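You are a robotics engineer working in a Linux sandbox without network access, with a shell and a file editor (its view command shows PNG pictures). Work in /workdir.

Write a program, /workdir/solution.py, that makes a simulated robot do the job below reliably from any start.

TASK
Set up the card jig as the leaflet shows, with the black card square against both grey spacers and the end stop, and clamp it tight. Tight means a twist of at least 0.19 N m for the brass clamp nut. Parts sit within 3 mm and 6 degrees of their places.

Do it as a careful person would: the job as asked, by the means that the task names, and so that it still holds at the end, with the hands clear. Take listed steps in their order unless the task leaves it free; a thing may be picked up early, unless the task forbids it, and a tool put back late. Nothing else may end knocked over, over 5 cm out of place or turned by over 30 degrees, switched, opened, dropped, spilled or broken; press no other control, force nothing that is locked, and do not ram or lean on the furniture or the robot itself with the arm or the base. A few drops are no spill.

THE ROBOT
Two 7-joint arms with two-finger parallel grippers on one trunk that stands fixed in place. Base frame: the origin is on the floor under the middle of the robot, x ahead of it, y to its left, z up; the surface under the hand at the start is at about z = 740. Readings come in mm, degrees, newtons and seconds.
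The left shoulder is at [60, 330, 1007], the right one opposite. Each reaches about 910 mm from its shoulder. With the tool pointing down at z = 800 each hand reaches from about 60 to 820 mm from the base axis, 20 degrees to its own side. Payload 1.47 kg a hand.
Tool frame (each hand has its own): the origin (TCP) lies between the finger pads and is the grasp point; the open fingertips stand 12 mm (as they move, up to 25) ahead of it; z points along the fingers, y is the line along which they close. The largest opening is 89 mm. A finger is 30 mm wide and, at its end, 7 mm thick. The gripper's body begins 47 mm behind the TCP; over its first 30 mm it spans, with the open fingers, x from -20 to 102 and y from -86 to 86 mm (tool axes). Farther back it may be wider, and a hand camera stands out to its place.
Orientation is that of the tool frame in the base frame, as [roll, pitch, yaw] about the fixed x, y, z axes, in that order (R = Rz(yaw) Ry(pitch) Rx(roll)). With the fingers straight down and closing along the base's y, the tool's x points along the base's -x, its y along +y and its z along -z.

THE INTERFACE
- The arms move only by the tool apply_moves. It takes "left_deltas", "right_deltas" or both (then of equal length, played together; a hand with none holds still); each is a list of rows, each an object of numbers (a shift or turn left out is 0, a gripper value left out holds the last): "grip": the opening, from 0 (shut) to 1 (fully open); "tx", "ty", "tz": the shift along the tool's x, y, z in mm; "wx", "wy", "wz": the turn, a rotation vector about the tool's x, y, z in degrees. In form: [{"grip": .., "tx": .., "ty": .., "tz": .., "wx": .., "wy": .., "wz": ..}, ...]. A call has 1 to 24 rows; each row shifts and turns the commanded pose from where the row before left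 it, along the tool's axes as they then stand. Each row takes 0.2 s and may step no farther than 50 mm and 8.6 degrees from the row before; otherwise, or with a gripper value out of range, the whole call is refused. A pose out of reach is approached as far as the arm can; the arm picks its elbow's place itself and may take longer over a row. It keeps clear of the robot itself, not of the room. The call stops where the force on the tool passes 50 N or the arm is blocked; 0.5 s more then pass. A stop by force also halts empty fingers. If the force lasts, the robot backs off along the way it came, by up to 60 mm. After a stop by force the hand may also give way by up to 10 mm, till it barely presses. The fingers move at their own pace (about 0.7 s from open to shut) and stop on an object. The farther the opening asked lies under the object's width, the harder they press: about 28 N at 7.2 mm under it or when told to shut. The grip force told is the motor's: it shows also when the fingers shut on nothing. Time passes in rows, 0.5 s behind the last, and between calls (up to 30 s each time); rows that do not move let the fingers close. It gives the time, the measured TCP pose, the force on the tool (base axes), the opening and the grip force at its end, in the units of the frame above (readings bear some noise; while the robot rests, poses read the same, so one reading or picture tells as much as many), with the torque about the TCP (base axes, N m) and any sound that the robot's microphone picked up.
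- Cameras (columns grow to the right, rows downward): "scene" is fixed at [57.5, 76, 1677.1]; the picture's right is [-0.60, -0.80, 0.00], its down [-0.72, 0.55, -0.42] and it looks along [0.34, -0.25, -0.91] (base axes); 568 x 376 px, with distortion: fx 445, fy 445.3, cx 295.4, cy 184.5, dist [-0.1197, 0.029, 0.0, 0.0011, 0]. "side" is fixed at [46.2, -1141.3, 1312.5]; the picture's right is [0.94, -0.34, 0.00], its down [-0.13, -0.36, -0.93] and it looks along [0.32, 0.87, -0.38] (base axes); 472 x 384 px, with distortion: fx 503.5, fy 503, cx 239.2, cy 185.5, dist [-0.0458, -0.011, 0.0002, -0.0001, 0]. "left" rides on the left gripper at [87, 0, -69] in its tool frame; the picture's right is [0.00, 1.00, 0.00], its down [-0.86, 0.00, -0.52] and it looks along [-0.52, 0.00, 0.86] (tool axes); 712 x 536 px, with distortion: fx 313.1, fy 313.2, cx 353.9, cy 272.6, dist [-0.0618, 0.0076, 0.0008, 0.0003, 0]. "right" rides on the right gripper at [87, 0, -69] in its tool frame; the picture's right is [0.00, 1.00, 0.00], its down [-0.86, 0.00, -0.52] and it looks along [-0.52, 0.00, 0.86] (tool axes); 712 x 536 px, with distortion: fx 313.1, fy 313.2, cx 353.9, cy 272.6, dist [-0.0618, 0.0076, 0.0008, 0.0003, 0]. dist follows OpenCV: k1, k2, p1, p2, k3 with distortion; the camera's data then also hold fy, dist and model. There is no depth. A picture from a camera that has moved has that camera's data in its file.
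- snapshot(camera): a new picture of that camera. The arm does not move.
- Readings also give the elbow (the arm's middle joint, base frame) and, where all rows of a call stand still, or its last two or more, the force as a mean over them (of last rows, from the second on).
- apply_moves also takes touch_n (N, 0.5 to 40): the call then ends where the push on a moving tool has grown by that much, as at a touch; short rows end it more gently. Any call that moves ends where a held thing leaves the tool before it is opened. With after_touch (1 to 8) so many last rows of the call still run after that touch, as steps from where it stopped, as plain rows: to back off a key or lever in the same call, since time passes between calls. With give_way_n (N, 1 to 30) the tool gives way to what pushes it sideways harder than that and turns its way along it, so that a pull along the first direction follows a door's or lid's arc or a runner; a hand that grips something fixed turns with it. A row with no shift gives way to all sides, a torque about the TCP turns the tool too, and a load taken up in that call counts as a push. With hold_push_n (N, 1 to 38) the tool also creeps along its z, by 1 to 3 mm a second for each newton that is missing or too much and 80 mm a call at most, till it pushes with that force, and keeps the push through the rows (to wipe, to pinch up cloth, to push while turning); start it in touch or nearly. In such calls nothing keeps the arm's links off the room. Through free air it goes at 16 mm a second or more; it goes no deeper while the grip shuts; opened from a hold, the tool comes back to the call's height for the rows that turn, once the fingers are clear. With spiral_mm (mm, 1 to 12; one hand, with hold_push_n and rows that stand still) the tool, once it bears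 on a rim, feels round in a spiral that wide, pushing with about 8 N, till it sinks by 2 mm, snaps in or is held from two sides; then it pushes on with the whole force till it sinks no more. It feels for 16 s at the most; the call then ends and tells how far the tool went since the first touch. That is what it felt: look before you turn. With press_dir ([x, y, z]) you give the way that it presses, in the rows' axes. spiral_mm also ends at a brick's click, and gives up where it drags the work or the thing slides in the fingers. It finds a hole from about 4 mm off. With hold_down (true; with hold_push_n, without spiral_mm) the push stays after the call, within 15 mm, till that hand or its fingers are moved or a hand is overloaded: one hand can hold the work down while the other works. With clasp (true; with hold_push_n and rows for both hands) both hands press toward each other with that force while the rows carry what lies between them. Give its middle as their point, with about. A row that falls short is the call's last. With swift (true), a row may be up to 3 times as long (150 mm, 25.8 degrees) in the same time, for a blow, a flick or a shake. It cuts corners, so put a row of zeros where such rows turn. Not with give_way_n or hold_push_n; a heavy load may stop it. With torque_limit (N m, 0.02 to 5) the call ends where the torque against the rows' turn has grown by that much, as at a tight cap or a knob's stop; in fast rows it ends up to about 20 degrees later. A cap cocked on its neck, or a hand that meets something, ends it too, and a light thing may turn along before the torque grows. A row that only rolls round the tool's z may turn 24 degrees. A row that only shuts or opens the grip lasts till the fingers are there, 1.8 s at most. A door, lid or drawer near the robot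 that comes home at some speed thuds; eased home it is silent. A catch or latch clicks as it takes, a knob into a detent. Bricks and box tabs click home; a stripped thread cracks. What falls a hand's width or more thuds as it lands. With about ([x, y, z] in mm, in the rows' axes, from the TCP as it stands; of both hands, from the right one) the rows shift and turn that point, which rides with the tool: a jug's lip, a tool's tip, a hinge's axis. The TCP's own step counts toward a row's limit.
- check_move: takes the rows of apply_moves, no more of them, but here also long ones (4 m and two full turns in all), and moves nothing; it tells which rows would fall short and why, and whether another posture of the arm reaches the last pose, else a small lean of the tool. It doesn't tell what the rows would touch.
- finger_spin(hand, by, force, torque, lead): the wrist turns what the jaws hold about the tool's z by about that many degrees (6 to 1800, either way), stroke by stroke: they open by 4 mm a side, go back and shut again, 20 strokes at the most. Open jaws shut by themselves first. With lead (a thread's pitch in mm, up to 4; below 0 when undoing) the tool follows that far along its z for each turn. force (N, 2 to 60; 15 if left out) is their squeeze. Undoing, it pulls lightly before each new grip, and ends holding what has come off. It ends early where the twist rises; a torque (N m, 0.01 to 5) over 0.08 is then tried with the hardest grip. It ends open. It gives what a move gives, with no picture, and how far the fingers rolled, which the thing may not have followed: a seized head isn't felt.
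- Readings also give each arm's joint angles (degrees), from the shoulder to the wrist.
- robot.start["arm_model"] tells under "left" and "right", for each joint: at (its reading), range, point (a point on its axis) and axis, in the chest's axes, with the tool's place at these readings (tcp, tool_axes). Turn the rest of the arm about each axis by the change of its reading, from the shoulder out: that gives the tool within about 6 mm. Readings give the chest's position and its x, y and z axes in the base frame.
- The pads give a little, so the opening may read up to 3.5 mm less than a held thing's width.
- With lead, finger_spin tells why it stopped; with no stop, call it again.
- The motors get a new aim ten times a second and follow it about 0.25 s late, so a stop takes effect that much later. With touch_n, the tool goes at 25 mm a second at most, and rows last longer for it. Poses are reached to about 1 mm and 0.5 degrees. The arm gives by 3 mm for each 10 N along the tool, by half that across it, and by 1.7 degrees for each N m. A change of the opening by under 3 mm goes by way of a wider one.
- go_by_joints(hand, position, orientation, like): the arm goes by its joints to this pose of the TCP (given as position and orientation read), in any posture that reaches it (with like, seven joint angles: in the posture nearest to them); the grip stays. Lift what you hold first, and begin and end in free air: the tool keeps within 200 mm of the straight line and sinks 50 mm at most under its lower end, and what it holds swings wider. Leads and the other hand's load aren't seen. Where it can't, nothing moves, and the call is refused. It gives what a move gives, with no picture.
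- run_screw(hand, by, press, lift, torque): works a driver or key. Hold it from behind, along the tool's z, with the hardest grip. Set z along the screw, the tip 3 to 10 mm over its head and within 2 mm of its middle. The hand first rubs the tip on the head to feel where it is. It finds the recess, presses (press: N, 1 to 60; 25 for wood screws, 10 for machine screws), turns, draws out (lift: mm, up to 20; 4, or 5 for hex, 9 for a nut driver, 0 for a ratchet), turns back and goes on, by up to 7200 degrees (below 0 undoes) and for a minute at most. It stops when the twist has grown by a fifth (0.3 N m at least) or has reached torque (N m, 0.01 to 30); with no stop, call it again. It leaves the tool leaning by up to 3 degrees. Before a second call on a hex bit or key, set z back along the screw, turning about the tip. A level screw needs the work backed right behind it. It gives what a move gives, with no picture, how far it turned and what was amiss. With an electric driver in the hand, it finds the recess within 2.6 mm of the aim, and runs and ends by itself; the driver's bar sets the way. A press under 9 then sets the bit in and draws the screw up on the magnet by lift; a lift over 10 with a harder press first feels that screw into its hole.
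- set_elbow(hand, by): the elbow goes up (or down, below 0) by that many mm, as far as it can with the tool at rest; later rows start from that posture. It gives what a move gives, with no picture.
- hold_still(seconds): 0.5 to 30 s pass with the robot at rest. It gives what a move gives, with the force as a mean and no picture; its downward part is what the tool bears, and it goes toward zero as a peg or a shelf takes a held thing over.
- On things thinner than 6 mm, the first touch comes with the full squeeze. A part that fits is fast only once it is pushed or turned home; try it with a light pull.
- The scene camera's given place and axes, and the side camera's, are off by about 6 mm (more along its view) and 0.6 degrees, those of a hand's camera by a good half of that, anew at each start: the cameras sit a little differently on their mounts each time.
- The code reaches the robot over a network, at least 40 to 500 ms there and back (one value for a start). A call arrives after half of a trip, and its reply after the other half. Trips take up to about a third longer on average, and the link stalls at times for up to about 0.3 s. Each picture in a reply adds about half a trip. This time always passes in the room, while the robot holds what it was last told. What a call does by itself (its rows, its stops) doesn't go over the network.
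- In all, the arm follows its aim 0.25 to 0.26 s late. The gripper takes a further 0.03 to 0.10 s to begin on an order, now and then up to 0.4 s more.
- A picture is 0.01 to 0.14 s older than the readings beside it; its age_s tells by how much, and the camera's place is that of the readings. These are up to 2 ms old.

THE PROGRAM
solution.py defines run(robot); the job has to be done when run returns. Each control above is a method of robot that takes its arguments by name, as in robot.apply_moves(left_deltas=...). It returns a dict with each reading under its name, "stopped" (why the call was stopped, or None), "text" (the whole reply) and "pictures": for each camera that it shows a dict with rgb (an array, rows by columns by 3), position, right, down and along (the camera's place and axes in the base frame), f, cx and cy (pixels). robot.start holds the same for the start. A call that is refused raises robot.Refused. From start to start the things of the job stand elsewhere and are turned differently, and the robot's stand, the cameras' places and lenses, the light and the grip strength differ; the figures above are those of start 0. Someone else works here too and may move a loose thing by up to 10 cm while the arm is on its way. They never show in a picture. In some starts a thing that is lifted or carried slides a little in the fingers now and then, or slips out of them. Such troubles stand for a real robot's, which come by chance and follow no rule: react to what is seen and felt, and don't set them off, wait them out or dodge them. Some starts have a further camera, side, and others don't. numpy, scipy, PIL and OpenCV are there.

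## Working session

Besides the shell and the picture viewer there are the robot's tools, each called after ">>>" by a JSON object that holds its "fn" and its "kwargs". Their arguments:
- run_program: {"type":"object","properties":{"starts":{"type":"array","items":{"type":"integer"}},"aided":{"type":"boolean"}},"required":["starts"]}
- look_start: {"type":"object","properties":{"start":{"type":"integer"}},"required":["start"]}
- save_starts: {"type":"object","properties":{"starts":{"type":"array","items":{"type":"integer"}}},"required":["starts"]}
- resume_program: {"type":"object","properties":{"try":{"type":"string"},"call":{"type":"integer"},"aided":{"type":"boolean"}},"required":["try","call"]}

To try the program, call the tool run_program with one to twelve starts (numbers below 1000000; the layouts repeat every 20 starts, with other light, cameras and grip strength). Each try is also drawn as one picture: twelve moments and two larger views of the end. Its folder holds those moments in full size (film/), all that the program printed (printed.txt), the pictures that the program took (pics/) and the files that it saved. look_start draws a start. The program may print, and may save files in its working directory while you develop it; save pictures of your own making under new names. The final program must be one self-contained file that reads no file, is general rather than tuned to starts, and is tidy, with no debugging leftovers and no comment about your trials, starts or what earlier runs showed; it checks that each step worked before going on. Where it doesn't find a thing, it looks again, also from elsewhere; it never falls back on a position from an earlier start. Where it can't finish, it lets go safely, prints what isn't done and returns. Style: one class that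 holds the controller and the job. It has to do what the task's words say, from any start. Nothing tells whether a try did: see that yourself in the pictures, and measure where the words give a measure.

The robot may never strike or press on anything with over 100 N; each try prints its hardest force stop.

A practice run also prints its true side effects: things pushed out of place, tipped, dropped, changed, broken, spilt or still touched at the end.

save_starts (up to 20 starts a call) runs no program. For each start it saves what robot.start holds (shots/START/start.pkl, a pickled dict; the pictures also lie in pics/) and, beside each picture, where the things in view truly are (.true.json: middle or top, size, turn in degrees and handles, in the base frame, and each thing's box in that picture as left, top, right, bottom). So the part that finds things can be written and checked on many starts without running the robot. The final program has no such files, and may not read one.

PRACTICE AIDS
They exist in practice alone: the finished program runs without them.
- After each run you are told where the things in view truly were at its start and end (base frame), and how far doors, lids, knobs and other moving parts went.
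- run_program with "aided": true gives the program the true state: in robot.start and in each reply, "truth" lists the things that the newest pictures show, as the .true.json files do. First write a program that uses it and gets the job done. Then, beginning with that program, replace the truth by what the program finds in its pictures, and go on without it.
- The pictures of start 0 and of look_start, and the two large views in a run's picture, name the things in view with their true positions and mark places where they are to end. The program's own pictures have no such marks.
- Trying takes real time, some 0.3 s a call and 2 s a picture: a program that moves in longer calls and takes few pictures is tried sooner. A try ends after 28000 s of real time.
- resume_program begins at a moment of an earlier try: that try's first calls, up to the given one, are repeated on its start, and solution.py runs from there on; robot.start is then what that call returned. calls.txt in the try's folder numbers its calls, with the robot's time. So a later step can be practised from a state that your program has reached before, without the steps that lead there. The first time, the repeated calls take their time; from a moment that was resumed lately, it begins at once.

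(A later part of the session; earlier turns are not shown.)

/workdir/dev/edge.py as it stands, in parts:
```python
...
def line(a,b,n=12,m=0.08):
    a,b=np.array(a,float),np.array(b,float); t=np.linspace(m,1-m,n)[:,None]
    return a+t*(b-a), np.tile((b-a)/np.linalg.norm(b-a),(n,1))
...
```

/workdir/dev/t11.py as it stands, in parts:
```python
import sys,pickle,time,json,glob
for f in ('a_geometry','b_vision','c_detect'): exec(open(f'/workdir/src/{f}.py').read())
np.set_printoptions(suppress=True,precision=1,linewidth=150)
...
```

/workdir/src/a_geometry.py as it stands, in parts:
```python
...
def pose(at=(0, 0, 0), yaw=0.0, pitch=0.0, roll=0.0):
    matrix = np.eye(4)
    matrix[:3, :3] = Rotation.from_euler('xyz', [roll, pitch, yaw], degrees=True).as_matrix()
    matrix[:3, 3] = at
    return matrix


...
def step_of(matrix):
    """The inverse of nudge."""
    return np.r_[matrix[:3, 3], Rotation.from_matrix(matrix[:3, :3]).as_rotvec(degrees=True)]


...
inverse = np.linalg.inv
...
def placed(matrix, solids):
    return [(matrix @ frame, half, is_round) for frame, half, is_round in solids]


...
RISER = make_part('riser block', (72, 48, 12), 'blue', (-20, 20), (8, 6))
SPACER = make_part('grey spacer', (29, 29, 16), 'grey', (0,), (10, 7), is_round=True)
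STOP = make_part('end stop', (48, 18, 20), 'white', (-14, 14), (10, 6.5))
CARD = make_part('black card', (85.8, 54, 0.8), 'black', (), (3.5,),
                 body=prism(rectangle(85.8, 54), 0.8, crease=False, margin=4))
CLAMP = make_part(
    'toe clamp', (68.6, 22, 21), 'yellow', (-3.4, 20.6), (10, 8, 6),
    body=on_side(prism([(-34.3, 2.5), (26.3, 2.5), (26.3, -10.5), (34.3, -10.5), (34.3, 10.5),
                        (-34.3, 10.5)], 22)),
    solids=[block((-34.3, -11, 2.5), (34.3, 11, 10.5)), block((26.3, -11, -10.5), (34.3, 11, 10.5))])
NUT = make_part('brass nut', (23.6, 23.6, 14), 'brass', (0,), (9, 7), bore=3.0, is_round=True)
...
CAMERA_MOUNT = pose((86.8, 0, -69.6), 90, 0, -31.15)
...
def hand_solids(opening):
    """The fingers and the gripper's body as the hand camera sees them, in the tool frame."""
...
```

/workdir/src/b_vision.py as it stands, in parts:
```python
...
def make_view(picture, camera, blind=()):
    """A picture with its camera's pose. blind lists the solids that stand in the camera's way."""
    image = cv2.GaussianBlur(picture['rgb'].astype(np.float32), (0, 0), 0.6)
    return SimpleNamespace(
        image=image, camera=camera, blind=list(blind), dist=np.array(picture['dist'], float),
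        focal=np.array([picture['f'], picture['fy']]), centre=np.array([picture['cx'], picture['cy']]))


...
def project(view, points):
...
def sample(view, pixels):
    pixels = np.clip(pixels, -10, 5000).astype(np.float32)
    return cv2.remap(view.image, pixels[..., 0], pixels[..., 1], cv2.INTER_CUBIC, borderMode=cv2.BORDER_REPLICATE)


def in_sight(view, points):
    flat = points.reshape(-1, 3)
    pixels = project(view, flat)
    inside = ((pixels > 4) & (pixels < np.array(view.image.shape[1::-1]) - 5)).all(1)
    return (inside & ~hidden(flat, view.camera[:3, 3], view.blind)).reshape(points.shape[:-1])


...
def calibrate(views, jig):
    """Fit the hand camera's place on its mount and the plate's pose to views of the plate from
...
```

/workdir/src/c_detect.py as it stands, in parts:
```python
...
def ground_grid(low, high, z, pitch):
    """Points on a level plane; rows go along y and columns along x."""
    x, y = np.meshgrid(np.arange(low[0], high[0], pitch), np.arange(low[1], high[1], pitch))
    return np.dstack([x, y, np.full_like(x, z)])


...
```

>>> {"fn": "run_program", "kwargs": {"starts": [22,24,26,31,36,37,34,25], "aided": true}}

```text
start 22: the program ran to its end; ended at 103 s after 70 calls; force stops 0; side effects: none; picture: runs/007_start22/film.png
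truly, at the start (base frame, mm): riser block middle [480.0, 91.0, 752.0], turned 18.0 degrees; end stop middle [376.0, -200.0, 758.0], turned 107.0 degrees; grey spacer middle [499.0, 278.0, 748.0], turned 1.0 degrees; grey spacer middle [510.0, 188.0, 748.0], turned -137.0 degrees; metal card middle [414.0, 95.0, 762.0], turned -91.0 degrees; toe clamp middle [489.0, -186.0, 745.0], turned -82.0 degrees; brass clamp nut middle [281.0, -212.0, 755.0], turned -155.0 degrees; hose fitting middle [405.0, 185.0, 765.0], turned -90.0 degrees; cup stem middle [405.0, 245.0, 770.0], turned -90.0 degrees; flange disc middle [315.0, 200.0, 752.0], turned -80.0 degrees; jig plate middle [373.0, -50.0, 771.0], turned -90.0 degrees; guide bush middle [297.0, 285.0, 758.0], turned -90.0 degrees; card jig board middle [365.0, -55.0, 751.0], turned -90.0 degrees; card jig leaflet middle [630.0, -59.0, 864.0], turned -91.0 degrees; suction cup middle [297.0, 345.0, 759.0], turned -90.0 degrees; flange stand middle [387.0, 388.0, 787.0], turned -90.0 degrees
truly, at the end (base frame, mm): riser block middle [480.0, 91.0, 752.0], turned 18.0 degrees; end stop middle [376.0, -200.0, 758.0], turned 107.0 degrees; grey spacer middle [499.0, 278.0, 748.0], turned 1.0 degrees; grey spacer middle [510.0, 188.0, 748.0], turned -137.0 degrees; metal card middle [414.0, 95.0, 762.0], turned -91.0 degrees; toe clamp middle [489.0, -186.0, 745.0], turned -82.0 degrees; brass clamp nut middle [281.0, -212.0, 755.0], turned -155.0 degrees; suction cup middle [297.0, 345.0, 759.0], turned -90.0 degrees; guide bush middle [297.0, 285.0, 758.0], turned -90.0 degrees; cup stem middle [405.0, 245.0, 770.0], turned -90.0 degrees; flange stand middle [387.0, 388.0, 787.0], turned -90.0 degrees; steel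 flange nut middle [297.0, 405.0, 755.0], turned -90.0 degrees; suction head board middle [365.0, 375.0, 755.0], turned -90.0 degrees; hose fitting middle [405.0, 185.0, 765.0], turned -90.0 degrees; flange disc middle [315.0, 200.0, 752.0], turned -80.0 degrees; steel flange nut middle [297.0, 465.0, 755.0], turned -90.0 degrees
truly, parts that move: amber laser shield slides from 0 (shut) to 165 (open) mm: 165 at the start, 165 to 165 on the way, 165 at the end
[21] calibrated right 0.88 [ 2.31 -0.91  5.58 -0.06  0.32  0.05] [372.38 -50.56 761.11   0.     0.    -0.06] 1.0 | F [0.1, -0.6, 0.1] w 88.7
[21] leaflet [176.89   0.   -20.    -0.18  19.72   1.02] 0.92 | F [0.1, -0.6, 0.1] w 88.7
[66] calibrated left 0.88 [ 0.04  2.89 -5.04  0.08  0.53 -0.85] [372.41 -50.56 760.9    0.     0.     0.71] 1.0 | F [0.6, -0.5, 0.1] w 88.8

start 24: the program ran to its end; ended at 99 s after 70 calls; force stops 0; side effects: none; picture: runs/007_start24/film.png
truly, at the start (base frame, mm): riser block middle [339.0, -8.0, 754.0], turned -170.0 degrees; end stop middle [336.0, -269.0, 758.0], turned 150.0 degrees; grey spacer middle [512.0, 137.0, 748.0], turned 18.0 degrees; grey spacer middle [515.0, 62.0, 748.0], turned 13.0 degrees; metal card middle [413.0, -5.0, 760.0], turned -90.0 degrees; toe clamp middle [508.0, -257.0, 745.0], turned -104.0 degrees; brass clamp nut middle [283.0, -284.0, 755.0], turned -14.0 degrees; cup stem middle [405.0, 145.0, 770.0], turned -90.0 degrees; hose fitting middle [405.0, 85.0, 765.0], turned -90.0 degrees; jig plate middle [372.0, -151.0, 771.0], turned -90.0 degrees; card jig board middle [365.0, -155.0, 751.0], turned -90.0 degrees; flange disc middle [315.0, 100.0, 752.0], turned -80.0 degrees; guide bush middle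 [297.0, 185.0, 758.0], turned -90.0 degrees; card jig leaflet middle [648.0, -161.0, 864.0], turned -89.0 degrees; flange stand middle [387.0, 288.0, 787.0], turned -90.0 degrees; suction cup middle [297.0, 245.0, 759.0], turned -90.0 degrees
truly, at the end (base frame, mm): riser block middle [339.0, -8.0, 754.0], turned -170.0 degrees; end stop middle [336.0, -269.0, 758.0], turned 150.0 degrees; grey spacer middle [512.0, 137.0, 748.0], turned 18.0 degrees; grey spacer middle [515.0, 62.0, 748.0], turned 13.0 degrees; metal card middle [413.0, -5.0, 760.0], turned -90.0 degrees; toe clamp middle [508.0, -257.0, 745.0], turned -104.0 degrees; brass clamp nut middle [283.0, -284.0, 755.0], turned -14.0 degrees; flange stand middle [387.0, 288.0, 787.0], turned -90.0 degrees; steel flange nut middle [297.0, 305.0, 755.0], turned -90.0 degrees; steel flange nut middle [297.0, 365.0, 755.0], turned -90.0 degrees; suction cup middle [297.0, 245.0, 759.0], turned -90.0 degrees; suction head board middle [365.0, 275.0, 755.0], turned -90.0 degrees; suction arm middle [362.0, 453.0, 761.0], turned 0.0 degrees; guide bush middle [297.0, 185.0, 758.0], turned -90.0 degrees; cup stem middle [405.0, 145.0, 770.0], turned -90.0 degrees; flange disc middle [315.0, 100.0, 752.0], turned -80.0 degrees
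[20] calibrated right 0.87 [ 2.78 -2.42 -8.52  0.09 -0.11  0.12] [ 372.39 -150.69  760.58    0.      0.     -0.08] 1.0 | F [0.3, 0.7, -0.6] w 88.9
[20] leaflet [182.43   0.   -20.    -0.32  28.92   1.23] 0.96 | F [0.3, 0.7, -0.6] w 88.9
[65] calibrated left 0.86 [-2.33  0.6  -0.8   0.12 -0.39  0.48] [ 372.47 -150.29  760.24    0.      0.     -0.53] 1.0 | F [-0.4, -0.6, -0.1] w 88.9

start 26: the program ran to its end; ended at 100 s after 69 calls; force stops 0; side effects: none; picture: runs/007_start26/film.png
truly, at the start (base frame, mm): riser block middle [637.0, 49.0, 750.0], turned 179.0 degrees; end stop middle [524.0, -119.0, 758.0], turned 145.0 degrees; grey spacer middle [656.0, 336.0, 748.0], turned -143.0 degrees; grey spacer middle [666.0, 256.0, 748.0], turned 176.0 degrees; metal card middle [563.0, 145.0, 760.0], turned -90.0 degrees; toe clamp middle [636.0, -63.0, 745.0], turned -89.0 degrees; brass clamp nut middle [592.0, -153.0, 755.0], turned -33.0 degrees; flange disc middle [465.0, 250.0, 752.0], turned -80.0 degrees; jig plate middle [523.0, -1.0, 771.0], turned -90.0 degrees; card jig board middle [515.0, -5.0, 751.0], turned -90.0 degrees; guide bush middle [447.0, 335.0, 758.0], turned -90.0 degrees; hose fitting middle [555.0, 235.0, 765.0], turned -90.0 degrees; cup stem middle [555.0, 295.0, 770.0], turned -90.0 degrees; suction cup middle [447.0, 395.0, 759.0], turned -90.0 degrees; steel flange nut middle [447.0, 455.0, 755.0], turned -90.0 degrees; suction head board middle [515.0, 425.0, 755.0], turned -90.0 degrees
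truly, at the end (base frame, mm): riser block middle [637.0, 49.0, 750.0], turned 179.0 degrees; end stop middle [524.0, -119.0, 758.0], turned 145.0 degrees; grey spacer middle [656.0, 336.0, 748.0], turned -143.0 degrees; grey spacer middle [666.0, 256.0, 748.0], turned 176.0 degrees; metal card middle [563.0, 145.0, 760.0], turned -90.0 degrees; toe clamp middle [636.0, -63.0, 745.0], turned -89.0 degrees; brass clamp nut middle [592.0, -153.0, 755.0], turned -33.0 degrees; suction cup middle [447.0, 395.0, 759.0], turned -90.0 degrees; guide bush middle [447.0, 335.0, 758.0], turned -90.0 degrees; steel flange nut middle [447.0, 455.0, 755.0], turned -90.0 degrees; flange disc middle [465.0, 250.0, 752.0], turned -80.0 degrees; steel flange nut middle [447.0, 515.0, 755.0], turned -90.0 degrees; suction head board middle [515.0, 425.0, 755.0], turned -90.0 degrees; flange stand middle [537.0, 438.0, 787.0], turned -90.0 degrees; cup stem middle [555.0, 295.0, 770.0], turned -90.0 degrees; hose fitting middle [555.0, 235.0, 765.0], turned -90.0 degrees
truly, parts that move: amber laser shield slides from 0 (shut) to 165 (open) mm: 165 at the start, 165 to 165 on the way, 165 at the end
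[20] calibrated right 0.87 [-2.38 -0.5   1.85 -0.01 -0.09 -0.13] [522.56  -0.54 760.48   0.     0.     0.16] 1.0 | F [-0.3, -0.4, 0.4] w 88.9
[20] leaflet [164.68   0.   -20.     0.42  28.71  -1.65] 0.94 | F [-0.3, -0.4, 0.4] w 88.9
[68] calibrated left 0.84 [-0.5  -2.59 -2.86 -0.54  0.32 -0.77] [522.45  -0.51 761.04   0.     0.     0.37] 1.0 | F [-0.1, 0.0, -0.2] w 88.8

start 31: the program ran to its end; ended at 108 s after 71 calls; force stops 0; side effects: none; picture: runs/007_start31/film.png
truly, at the start (base frame, mm): riser block middle [544.0, 86.0, 751.0], turned 83.0 degrees; end stop middle [360.0, -145.0, 758.0], turned 125.0 degrees; grey spacer middle [558.0, 433.0, 748.0], turned -117.0 degrees; grey spacer middle [562.0, 238.0, 748.0], turned 131.0 degrees; metal card middle [463.0, 145.0, 760.0], turned -90.0 degrees; toe clamp middle [537.0, -145.0, 745.0], turned 82.0 degrees; brass clamp nut middle [320.0, 21.0, 755.0], turned -40.0 degrees; flange stand middle [437.0, 438.0, 787.0], turned -90.0 degrees; suction head board middle [415.0, 425.0, 755.0], turned -90.0 degrees; suction cup middle [347.0, 395.0, 759.0], turned -90.0 degrees; cup stem middle [455.0, 295.0, 770.0], turned -90.0 degrees; steel flange nut middle [347.0, 455.0, 755.0], turned -90.0 degrees; steel flange nut middle [347.0, 515.0, 755.0], turned -90.0 degrees; jig plate middle [423.0, -1.0, 771.0], turned -90.0 degrees; guide bush middle [347.0, 335.0, 758.0], turned -90.0 degrees; card jig board middle [415.0, -5.0, 751.0], turned -90.0 degrees
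truly, at the end (base frame, mm): riser block middle [544.0, 86.0, 751.0], turned 83.0 degrees; end stop middle [360.0, -145.0, 758.0], turned 125.0 degrees; grey spacer middle [558.0, 433.0, 748.0], turned -117.0 degrees; grey spacer middle [562.0, 238.0, 748.0], turned 131.0 degrees; metal card middle [463.0, 145.0, 760.0], turned -90.0 degrees; toe clamp middle [537.0, -145.0, 745.0], turned 82.0 degrees; brass clamp nut middle [320.0, 21.0, 755.0], turned -40.0 degrees; suction cup middle [347.0, 395.0, 759.0], turned -90.0 degrees; guide bush middle [347.0, 335.0, 758.0], turned -90.0 degrees; steel flange nut middle [347.0, 455.0, 755.0], turned -90.0 degrees; cup stem middle [455.0, 295.0, 770.0], turned -90.0 degrees; flange stand middle [437.0, 438.0, 787.0], turned -90.0 degrees; flange disc middle [365.0, 250.0, 752.0], turned -80.0 degrees; suction head board middle [415.0, 425.0, 755.0], turned -90.0 degrees; steel flange nut middle [347.0, 515.0, 755.0], turned -90.0 degrees; hose fitting middle [455.0, 235.0, 765.0], turned -90.0 degrees
[28] calibrated right 0.87 [-0.61 -3.9   1.34  0.35  0.56 -0.06] [422.28  -0.54 761.48   0.     0.     0.05] 1.0 | F [-1.0, 0.8, -0.1] w 88.8
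[28] leaflet [190.07   0.   -20.    -0.32  13.59   2.72] 0.88 | F [-1.0, 0.8, -0.1] w 88.8
[72] calibrated left 0.87 [ 2.59  0.09  1.26 -0.53  0.14 -0.42] [422.63  -0.69 760.26   0.     0.     0.51] 1.0 | F [0.6, -0.4, -0.5] w 88.8

start 36: the program ran to its end; ended at 103 s after 69 calls; force stops 0; side effects: none; picture: runs/007_start36/film.png
truly, at the start (base frame, mm): riser block middle [438.0, 40.0, 754.0], turned -88.0 degrees; end stop middle [460.0, -245.0, 758.0], turned -95.0 degrees; grey spacer middle [618.0, 200.0, 748.0], turned 168.0 degrees; grey spacer middle [604.0, 58.0, 748.0], turned -88.0 degrees; metal card middle [513.0, 45.0, 760.0], turned -90.0 degrees; toe clamp middle [574.0, -270.0, 749.0], turned 114.0 degrees; brass clamp nut middle [367.0, -160.0, 755.0], turned -127.0 degrees; jig plate middle [472.0, -101.0, 771.0], turned -90.0 degrees; cup stem middle [505.0, 195.0, 770.0], turned -90.0 degrees; card jig board middle [465.0, -105.0, 751.0], turned -90.0 degrees; guide bush middle [397.0, 235.0, 758.0], turned -90.0 degrees; suction cup middle [397.0, 295.0, 759.0], turned -90.0 degrees; hose fitting middle [505.0, 135.0, 765.0], turned -90.0 degrees; flange stand middle [487.0, 338.0, 787.0], turned -90.0 degrees; flange disc middle [415.0, 150.0, 752.0], turned -80.0 degrees; suction head board middle [465.0, 325.0, 755.0], turned -90.0 degrees
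truly, at the end (base frame, mm): riser block middle [438.0, 40.0, 754.0], turned -88.0 degrees; end stop middle [460.0, -245.0, 758.0], turned -95.0 degrees; grey spacer middle [618.0, 200.0, 748.0], turned 168.0 degrees; grey spacer middle [604.0, 58.0, 748.0], turned -88.0 degrees; metal card middle [513.0, 45.0, 760.0], turned -90.0 degrees; toe clamp middle [574.0, -270.0, 749.0], turned 114.0 degrees; brass clamp nut middle [367.0, -160.0, 755.0], turned -127.0 degrees; suction cup middle [397.0, 295.0, 759.0], turned -90.0 degrees; steel flange nut middle [397.0, 355.0, 755.0], turned -90.0 degrees; guide bush middle [397.0, 235.0, 758.0], turned -90.0 degrees; steel flange nut middle [397.0, 415.0, 755.0], turned -90.0 degrees; flange stand middle [487.0, 338.0, 787.0], turned -90.0 degrees; suction head board middle [465.0, 325.0, 755.0], turned -90.0 degrees; cup stem middle [505.0, 195.0, 770.0], turned -90.0 degrees; suction arm middle [462.0, 503.0, 761.0], turned 0.0 degrees; flange disc middle [415.0, 150.0, 752.0], turned -80.0 degrees
[21] calibrated right 0.88 [ 2.28 -0.07  2.25 -0.28  0.43 -0.54] [ 472.27 -100.72  761.16    0.      0.      0.59] 1.0 | F [0.6, 0.2, -0.1] w 88.8
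[21] leaflet [178.53   0.   -20.     0.1   26.98  -0.4 ] 0.94 | F [0.6, 0.2, -0.1] w 88.8
[66] calibrated left 0.87 [ 2.27  2.34 -9.34  0.33 -0.    0.78] [ 472.46 -100.24  761.5     0.      0.     -0.48] 1.0 | F [-0.8, 0.0, 0.6] w 88.9

start 37: the program ran to its end; ended at 113 s after 69 calls; force stops 0; side effects: none; picture: runs/007_start37/film.png
truly, at the start (base frame, mm): riser block middle [309.0, -53.0, 754.0], turned -88.0 degrees; end stop middle [302.0, -329.0, 758.0], turned 32.0 degrees; grey spacer middle [514.0, 183.0, 748.0], turned -51.0 degrees; grey spacer middle [496.0, 57.0, 748.0], turned -81.0 degrees; metal card middle [413.0, -55.0, 760.0], turned -90.0 degrees; toe clamp middle [483.0, -352.0, 749.0], turned -158.0 degrees; brass clamp nut middle [407.0, -345.0, 755.0], turned 75.0 degrees; cup stem middle [405.0, 95.0, 770.0], turned -90.0 degrees; hose fitting middle [405.0, 35.0, 765.0], turned -90.0 degrees; flange disc middle [315.0, 50.0, 752.0], turned -80.0 degrees; guide bush middle [297.0, 135.0, 758.0], turned -90.0 degrees; flange stand middle [387.0, 238.0, 787.0], turned -90.0 degrees; suction head board middle [365.0, 225.0, 755.0], turned -90.0 degrees; suction cup middle [297.0, 195.0, 759.0], turned -90.0 degrees; metal card middle [619.0, 91.0, 742.0], turned -90.0 degrees; metal card middle [619.0, 91.0, 741.0], turned -91.0 degrees
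truly, at the end (base frame, mm): riser block middle [309.0, -53.0, 754.0], turned -88.0 degrees; end stop middle [302.0, -329.0, 758.0], turned 32.0 degrees; grey spacer middle [514.0, 183.0, 748.0], turned -51.0 degrees; grey spacer middle [496.0, 57.0, 748.0], turned -81.0 degrees; metal card middle [413.0, -55.0, 760.0], turned -90.0 degrees; toe clamp middle [483.0, -352.0, 749.0], turned -158.0 degrees; brass clamp nut middle [407.0, -345.0, 755.0], turned 75.0 degrees; steel flange nut middle [297.0, 315.0, 755.0], turned -90.0 degrees; suction arm middle [362.0, 403.0, 761.0], turned 0.0 degrees; flange stand middle [387.0, 238.0, 787.0], turned -90.0 degrees; steel flange nut middle [297.0, 255.0, 755.0], turned -90.0 degrees; suction cup middle [297.0, 195.0, 759.0], turned -90.0 degrees; suction head board middle [365.0, 225.0, 755.0], turned -90.0 degrees; guide bush middle [297.0, 135.0, 758.0], turned -90.0 degrees; cup stem middle [405.0, 95.0, 770.0], turned -90.0 degrees; suction head leaflet middle [357.0, 636.0, 851.0], turned -90.0 degrees
[22] calibrated right 0.88 [-1.65  1.04 -1.84 -0.35  0.41 -0.35] [ 372.54 -200.58  760.28    0.      0.      0.56] 1.0 | F [0.4, -0.1, 0.3] w 88.4
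[22] leaflet [181.05   0.   -20.    -0.41  26.45   1.73] 0.97 | F [0.4, -0.1, 0.3] w 88.4
[73] calibrated left 0.88 [-3.   -0.07  7.16  0.11  0.42 -0.53] [ 372.58 -200.64  760.03    0.      0.      0.52] 1.0 | F [-0.5, 0.1, -0.7] w 88.9

start 34: the program ran to its end; ended at 87 s after 69 calls; force stops 0; side effects: none; picture: runs/007_start34/film.png
truly, at the start (base frame, mm): riser block middle [430.0, -50.0, 754.0], turned 59.0 degrees; end stop middle [460.0, -345.0, 758.0], turned -95.0 degrees; grey spacer middle [608.0, 125.0, 748.0], turned -32.0 degrees; grey spacer middle [606.0, 60.0, 748.0], turned -19.0 degrees; metal card middle [513.0, -55.0, 760.0], turned -90.0 degrees; toe clamp middle [574.0, -345.0, 749.0], turned -124.0 degrees; brass clamp nut middle [586.0, -257.0, 747.0], turned 12.0 degrees; jig plate middle [472.0, -201.0, 771.0], turned -90.0 degrees; card jig board middle [465.0, -205.0, 751.0], turned -90.0 degrees; guide bush middle [397.0, 135.0, 758.0], turned -90.0 degrees; suction cup middle [397.0, 195.0, 759.0], turned -90.0 degrees; cup stem middle [505.0, 95.0, 770.0], turned -90.0 degrees; flange disc middle [415.0, 50.0, 752.0], turned -80.0 degrees; hose fitting middle [505.0, 35.0, 765.0], turned -90.0 degrees; steel flange nut middle [397.0, 255.0, 755.0], turned -90.0 degrees; flange stand middle [487.0, 238.0, 787.0], turned -90.0 degrees
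truly, at the end (base frame, mm): riser block middle [430.0, -50.0, 754.0], turned 59.0 degrees; end stop middle [460.0, -345.0, 758.0], turned -95.0 degrees; grey spacer middle [608.0, 125.0, 748.0], turned -32.0 degrees; grey spacer middle [606.0, 60.0, 748.0], turned -19.0 degrees; metal card middle [513.0, -55.0, 760.0], turned -90.0 degrees; toe clamp middle [574.0, -345.0, 749.0], turned -124.0 degrees; brass clamp nut middle [586.0, -257.0, 747.0], turned 12.0 degrees; steel flange nut middle [397.0, 315.0, 755.0], turned -90.0 degrees; steel flange nut middle [397.0, 255.0, 755.0], turned -90.0 degrees; suction arm middle [462.0, 403.0, 761.0], turned 0.0 degrees; suction cup middle [397.0, 195.0, 759.0], turned -90.0 degrees; flange stand middle [487.0, 238.0, 787.0], turned -90.0 degrees; suction head board middle [465.0, 225.0, 755.0], turned -90.0 degrees; guide bush middle [397.0, 135.0, 758.0], turned -90.0 degrees; suction head leaflet middle [457.0, 636.0, 851.0], turned -90.0 degrees; cup stem middle [505.0, 95.0, 770.0], turned -90.0 degrees
truly, parts that move: amber laser shield slides from 0 (shut) to 165 (open) mm: 165 at the start, 165 to 165 on the way, 165 at the end
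[19] calibrated right 0.88 [-7.07 -1.99 -8.04  0.12  0.49  0.02] [ 472.09 -200.68  761.52    0.      0.      0.55] 1.0 | F [0.8, -0.2, -0.7] w 89.0
[19] leaflet [160.02   0.   -20.    -0.12  31.2    0.44] 0.98 | F [0.8, -0.2, -0.7] w 89.0
[58] calibrated left 0.88 [ 1.28  0.26 -1.82  0.05  0.47  0.13] [ 472.58 -200.62  760.43    0.      0.      0.38] 1.0 | F [-0.4, 0.4, -0.9] w 88.6

start 25: the program ran to its end; ended at 98 s after 70 calls; force stops 0; side effects: none; picture: runs/007_start25/film.png
truly, at the start (base frame, mm): riser block middle [377.0, 141.0, 754.0], turned 49.0 degrees; end stop middle [421.0, -159.0, 758.0], turned 139.0 degrees; grey spacer middle [570.0, 294.0, 748.0], turned 20.0 degrees; grey spacer middle [568.0, 230.0, 748.0], turned 10.0 degrees; metal card middle [463.0, 145.0, 760.0], turned -90.0 degrees; toe clamp middle [553.0, -118.0, 745.0], turned 125.0 degrees; brass clamp nut middle [316.0, -79.0, 755.0], turned 112.0 degrees; cup stem middle [455.0, 295.0, 770.0], turned -90.0 degrees; hose fitting middle [455.0, 235.0, 765.0], turned -90.0 degrees; flange disc middle [365.0, 250.0, 752.0], turned -80.0 degrees; jig plate middle [423.0, -1.0, 771.0], turned -90.0 degrees; guide bush middle [347.0, 335.0, 758.0], turned -90.0 degrees; card jig board middle [415.0, -5.0, 751.0], turned -90.0 degrees; suction cup middle [347.0, 395.0, 759.0], turned -90.0 degrees; suction head board middle [415.0, 425.0, 755.0], turned -90.0 degrees; flange stand middle [437.0, 438.0, 787.0], turned -90.0 degrees
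truly, at the end (base frame, mm): riser block middle [377.0, 141.0, 754.0], turned 49.0 degrees; end stop middle [421.0, -159.0, 758.0], turned 139.0 degrees; grey spacer middle [570.0, 294.0, 748.0], turned 20.0 degrees; grey spacer middle [568.0, 230.0, 748.0], turned 10.0 degrees; metal card middle [463.0, 145.0, 760.0], turned -90.0 degrees; toe clamp middle [553.0, -118.0, 745.0], turned 125.0 degrees; brass clamp nut middle [316.0, -79.0, 755.0], turned 112.0 degrees; suction cup middle [347.0, 395.0, 759.0], turned -90.0 degrees; guide bush middle [347.0, 335.0, 758.0], turned -90.0 degrees; cup stem middle [455.0, 295.0, 770.0], turned -90.0 degrees; flange stand middle [437.0, 438.0, 787.0], turned -90.0 degrees; suction head board middle [415.0, 425.0, 755.0], turned -90.0 degrees; flange disc middle [365.0, 250.0, 752.0], turned -80.0 degrees; hose fitting middle [455.0, 235.0, 765.0], turned -90.0 degrees; suction arm middle [412.0, 603.0, 761.0], turned 0.0 degrees
truly, parts that move: amber laser shield slides from 0 (shut) to 165 (open) mm: 165 at the start, 165 to 165 on the way, 165 at the end
[21] calibrated right 0.87 [-1.03 -1.1   4.13 -0.06 -0.01  0.11] [422.5   -0.64 760.74   0.     0.    -0.14] 1.0 | F [0.5, 0.3, 1.0] w 89.0
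[21] leaflet [186.15   0.   -20.    -0.11  30.72   0.41] 0.97 | F [0.5, 0.3, 1.0] w 89.0
[65] calibrated left 0.85 [ 2.17  2.19 -9.4   0.22 -0.1   0.36] [422.3   -0.36 761.38   0.     0.    -0.59] 1.0 | F [-0.2, -0.2, -0.1] w 88.6
```

```bash
cd /workdir
cat > dev/common.py <<'EOF'
import sys,pickle,time,json,glob
for f in ('a_geometry','b_vision','c_detect'): exec(open(f'/workdir/src/{f}.py').read())
np.set_printoptions(suppress=True,precision=2,linewidth=170)
PN = {'end stop': STOP, 'toe clamp': CLAMP, 'brass clamp nut': NUT, 'riser block': RISER, 'metal card': CARD, 'grey spacer': SPACER}
SURVEY=sorted(glob.glob('/workdir/runs/00[67]_start*'))
def load(run): return pickle.load(open(run+'/log.pkl','rb'))
def view_of(D,e,jig=None,mount=None):
    h=e['hand']; jig=D['jig'][h] if jig is None else jig; mount=D['mount'][h] if mount is None else mount
    tool=inverse(jig)@e['jig']@e['tool']
    return make_view(e['pic'],tool@mount,placed(tool,hand_solids(e['w'])))
def montage(ims,out,cols,sc=1.0,labels=None):
    o=[]
    for i,im in enumerate(ims):
        im=cv2.resize(np.ascontiguousarray(np.clip(im,0,255).astype(np.uint8)[::-1,::-1,::-1]),None,fx=sc,fy=sc,interpolation=cv2.INTER_CUBIC if sc>1 else cv2.INTER_AREA)
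        if labels: cv2.putText(im,str(labels[i]),(5,15),0,0.5,(0,0,255),1)
        o.append(im)
    while len(o)%cols: o.append(o[0]*0)
    cv2.imwrite(out,np.vstack([np.hstack(o[i:i+cols]) for i in range(0,len(o),cols)]))
EOF
cat > dev/t12.py <<'EOF'
exec(open('/workdir/dev/common.py').read())
ims=[];lab=[]
for r in SURVEY:
    D=load(r); ims.append(D['log'][0]['pic']['rgb']); lab.append(r[-7:])
D=load(SURVEY[2]); ims+= [D['log'][i]['pic']['rgb'] for i in (14,15)]; lab+=['a','b']
montage(ims,'/workdir/dev/a.png',3,0.62,lab)
EOF
python dev/t12.py
```

```text
(no output)
```

View /workdir/dev/a.png

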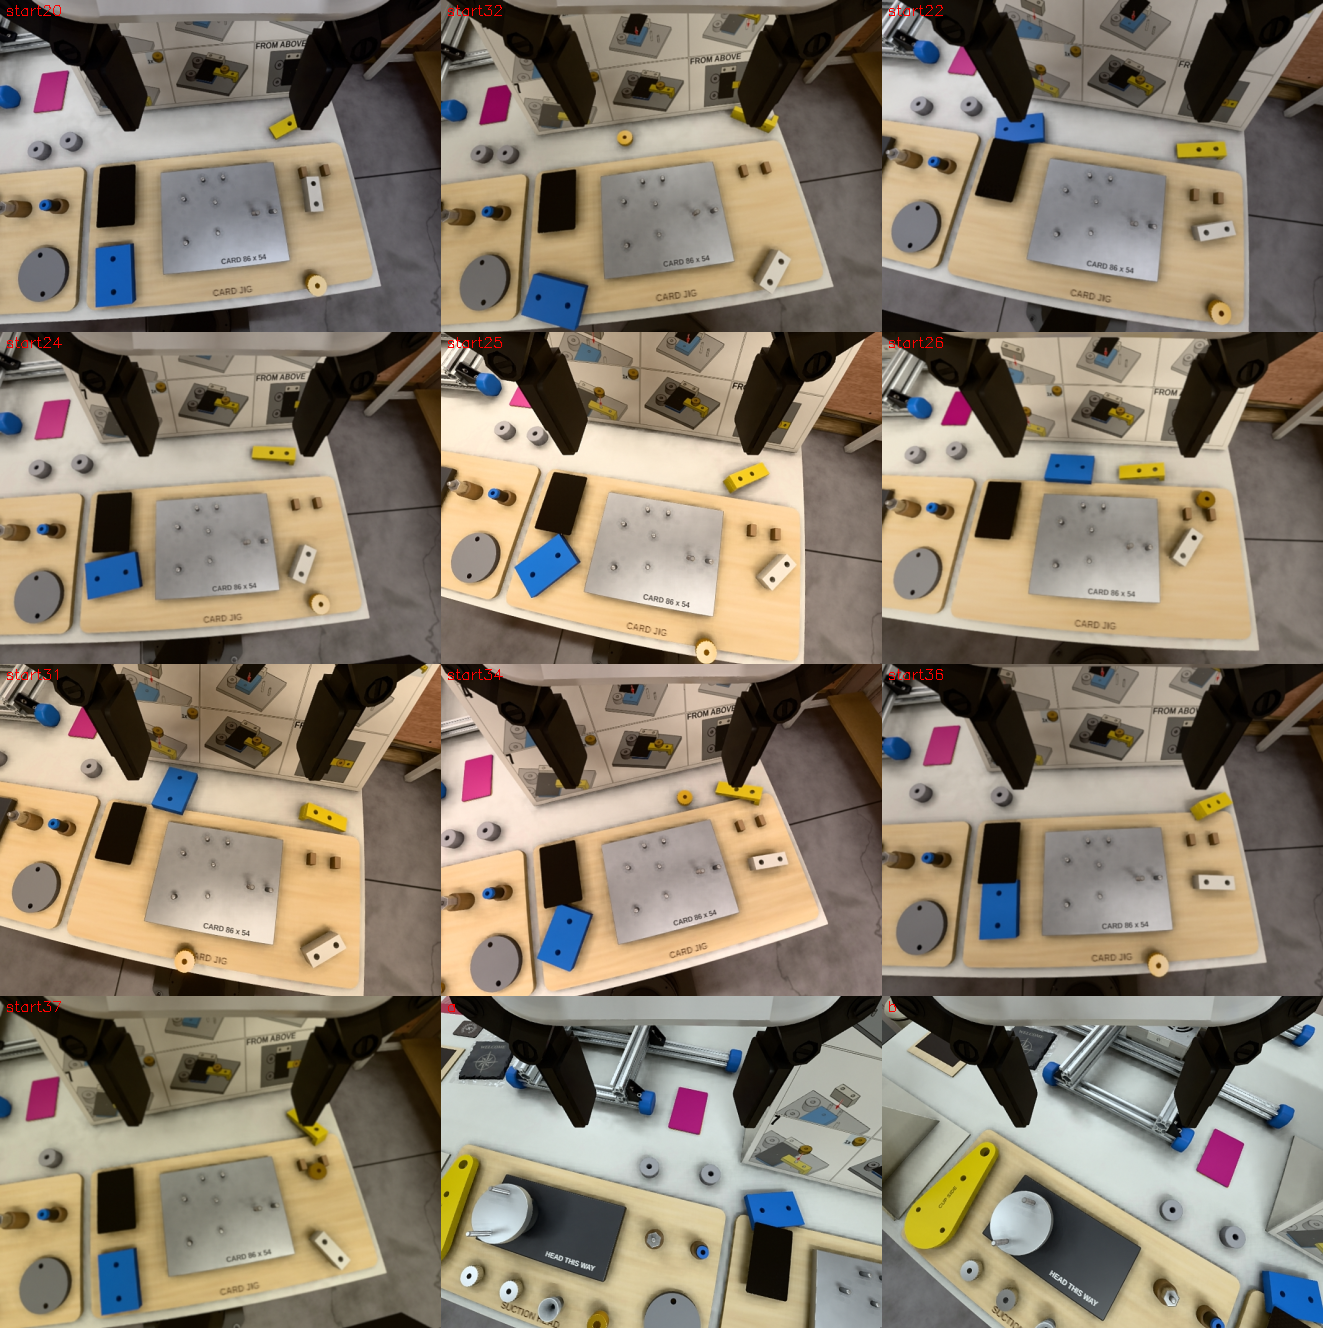

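```bash
cd /workdir; cat > dev/t13.py <<'EOF'
exec(open('/workdir/dev/common.py').read())
ims=[]
for r,i in ((SURVEY[2],14),(SURVEY[6],15)):
    D=load(r); e=D['log'][i]; v=view_of(D,e); print(e['by'],v.camera[:3,3])
    g=ground_grid((-130,100),(420,750),-16,1.0)
    im=sample(v,project(v,g))*in_sight(v,g)[...,None]
    im=np.ascontiguousarray(np.clip(im,0,255).astype(np.uint8).transpose(1,0,2)[::-1,::-1,::-1])
    H,W=im.shape[:2]
    for x in range(-100,420,50): cv2.line(im,(0,H-1-(x+130)),(W,H-1-(x+130)),(0,255,0),1); cv2.putText(im,str(x),(0,H-3-(x+130)),0,0.4,(0,0,255))
    for y in range(150,750,50): cv2.line(im,(W-1-(y-100),0),(W-1-(y-100),H),(0,255,0),1); cv2.putText(im,str(y),(W-1-(y-100),12),0,0.4,(0,0,255))
    ims.append(im)
cv2.imwrite('/workdir/dev/a.png',np.hstack(ims))
# calibration variants
for r in SURVEY:
    D=load(r)
    for h in ('right','left'):
        E=[e for e in D['log'] if e['hand']==h]
        J=pose(np.round(D['jig'][h][:3,3]*[1,1,0])+[0,0,760])
        out=[]
        for sel in (E[:4],E[:6] if h=='right' else E[:5]+E[-1:]):
            V=[view_of(D,e,J,CAMERA_MOUNT) for e in sel]
            m,p,s=calibrate(V,np.eye(4)); out.append(f'{step_of(m)} {step_of(J@p)[[0,1,2,5]]} {s:.2f}'.ljust(80))
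        print(r[-2:],h[0],*out)
EOF
python dev/t13.py
```

```text
['look_at', '_survey', 'run'] [ 54.74 287.84 269.54]
['look_at', '_survey', 'run'] [ 70.13 394.57 263.13]
20 r [-2.89  2.41 -0.78  0.29  0.39  0.03] [ 422.51 -150.5   760.13    0.42] 1.00     [-2.68  2.36 -0.88  0.29  0.25  0.42] [ 422.51 -150.42  760.11    0.03] 1.00    
20 l [ 2.02  2.55 -4.2  -0.13 -0.05  0.52] [ 422.51 -150.37  760.96   -0.56] 1.00     [ 0.95  1.9  -3.65 -0.21  0.3   0.08] [ 422.56 -150.57  760.44   -0.04] 1.00    
32 r [ 1.53  0.56 -0.32  0.32  0.38  0.14] [ 572.59 -100.4   760.12   -0.23] 1.00     [1.88 0.39 0.01 0.3  0.33 0.02] [ 572.68 -100.42  759.82   -0.14] 1.00          
32 l [ 1.2  -1.77 -2.4  -0.1  -0.07  0.01] [ 572.35 -100.15  761.91   -0.22] 1.00     [ 0.46 -1.79 -1.82 -0.05  0.14 -0.12] [ 572.42 -100.25  761.51   -0.05] 1.00    
22 r [ 2.31 -0.93  5.6  -0.07  0.32  0.05] [372.38 -50.57 761.1   -0.06] 1.00         [ 2.75 -1.05  5.64 -0.08  0.21  0.03] [372.44 -50.51 760.87  -0.08] 1.00        
22 l [ 0.03  2.91 -5.05  0.09  0.53 -0.84] [372.41 -50.56 760.9    0.71] 1.00         [ 0.77  1.94 -4.97 -0.15  0.19 -0.14] [372.58 -50.49 760.49  -0.09] 0.99        
24 r [ 2.8  -2.33 -8.56  0.11 -0.12  0.11] [ 372.38 -150.7   760.63   -0.08] 1.00     [ 2.9  -2.68 -8.59  0.03 -0.12  0.06] [ 372.43 -150.63  760.32   -0.02] 1.00    
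24 l [-2.34  0.58 -0.8   0.11 -0.38  0.47] [ 372.47 -150.29  760.25   -0.51] 1.00     [-2.92  0.34 -0.64  0.08 -0.14 -0.04] [ 372.43 -150.44  760.1     0.05] 0.99    
25 r [-1.06 -1.06  4.12 -0.05 -0.    0.11] [422.49  -0.64 760.77  -0.14] 1.00         [-1.14 -1.23  4.01 -0.1   0.04  0.03] [422.5   -0.64 760.63  -0.05] 1.00        
25 l [ 2.2   2.18 -9.4   0.22 -0.11  0.38] [422.31  -0.37 761.38  -0.61] 1.00         [ 1.54  1.55 -9.3   0.11  0.15 -0.15] [422.31  -0.53 761.12  -0.05] 1.00        
26 r [-2.39 -0.46  1.85 -0.01 -0.08 -0.14] [522.56  -0.55 760.52   0.17] 1.00         [-2.26 -0.4   1.81  0.03 -0.15  0.09] [522.63  -0.47 760.29  -0.06] 1.00        
26 l [-0.46 -2.54 -2.9  -0.53  0.31 -0.77] [522.44  -0.5  761.07   0.37] 1.00         [-0.64 -2.54 -2.67 -0.53  0.29 -0.47] [522.51  -0.45 760.91   0.08] 1.00        
31 r [-0.61 -3.87  1.32  0.36  0.56 -0.07] [422.28  -0.55 761.5    0.07] 1.00         [ 0.22 -3.82  1.43  0.38  0.34 -0.05] [422.33  -0.5  761.39  -0.02] 1.00        
31 l [ 2.6   0.1   1.29 -0.52  0.15 -0.43] [422.63  -0.69 760.24   0.52] 1.00         [ 2.85  0.3   1.3  -0.49 -0.   -0.02] [422.65  -0.61 760.41   0.08] 0.99        
34 r [-7.09 -1.97 -8.06  0.12  0.49  0.02] [ 472.08 -200.68  761.54    0.55] 1.00     [-5.86 -3.07 -7.37 -0.07  0.14  0.42] [ 472.23 -200.59  760.85    0.07] 1.00    
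34 l [ 1.27  0.26 -1.82  0.05  0.47  0.12] [ 472.58 -200.63  760.43    0.4 ] 1.00     [ 1.76  0.36 -1.78  0.06  0.27  0.5 ] [ 472.59 -200.55  760.47   -0.04] 1.00    
36 r [ 2.28 -0.06  2.22 -0.28  0.43 -0.52] [ 472.27 -100.71  761.19    0.57] 1.00     [ 2.92 -0.51  2.3  -0.37  0.19 -0.17] [ 472.33 -100.63  760.98    0.16] 1.00    
36 l [ 2.26  2.3  -9.32  0.32 -0.    0.79] [ 472.47 -100.26  761.43   -0.49] 1.00     [ 1.73  1.9  -9.23  0.26  0.2   0.43] [ 472.47 -100.37  761.26   -0.1 ] 1.00    
37 r [-1.65  1.03 -1.87 -0.35  0.41 -0.37] [ 372.54 -200.58  760.27    0.57] 1.00     [-1.01  0.61 -1.92 -0.44  0.13  0.17] [ 372.55 -200.48  760.3    -0.03] 1.00    
37 l [-3.02 -0.09  7.18  0.1   0.42 -0.53] [ 372.59 -200.64  759.99    0.52] 1.00     [-2.8   0.21  7.12  0.16  0.28 -0.07] [ 372.61 -200.53  760.16    0.04] 0.99    
```

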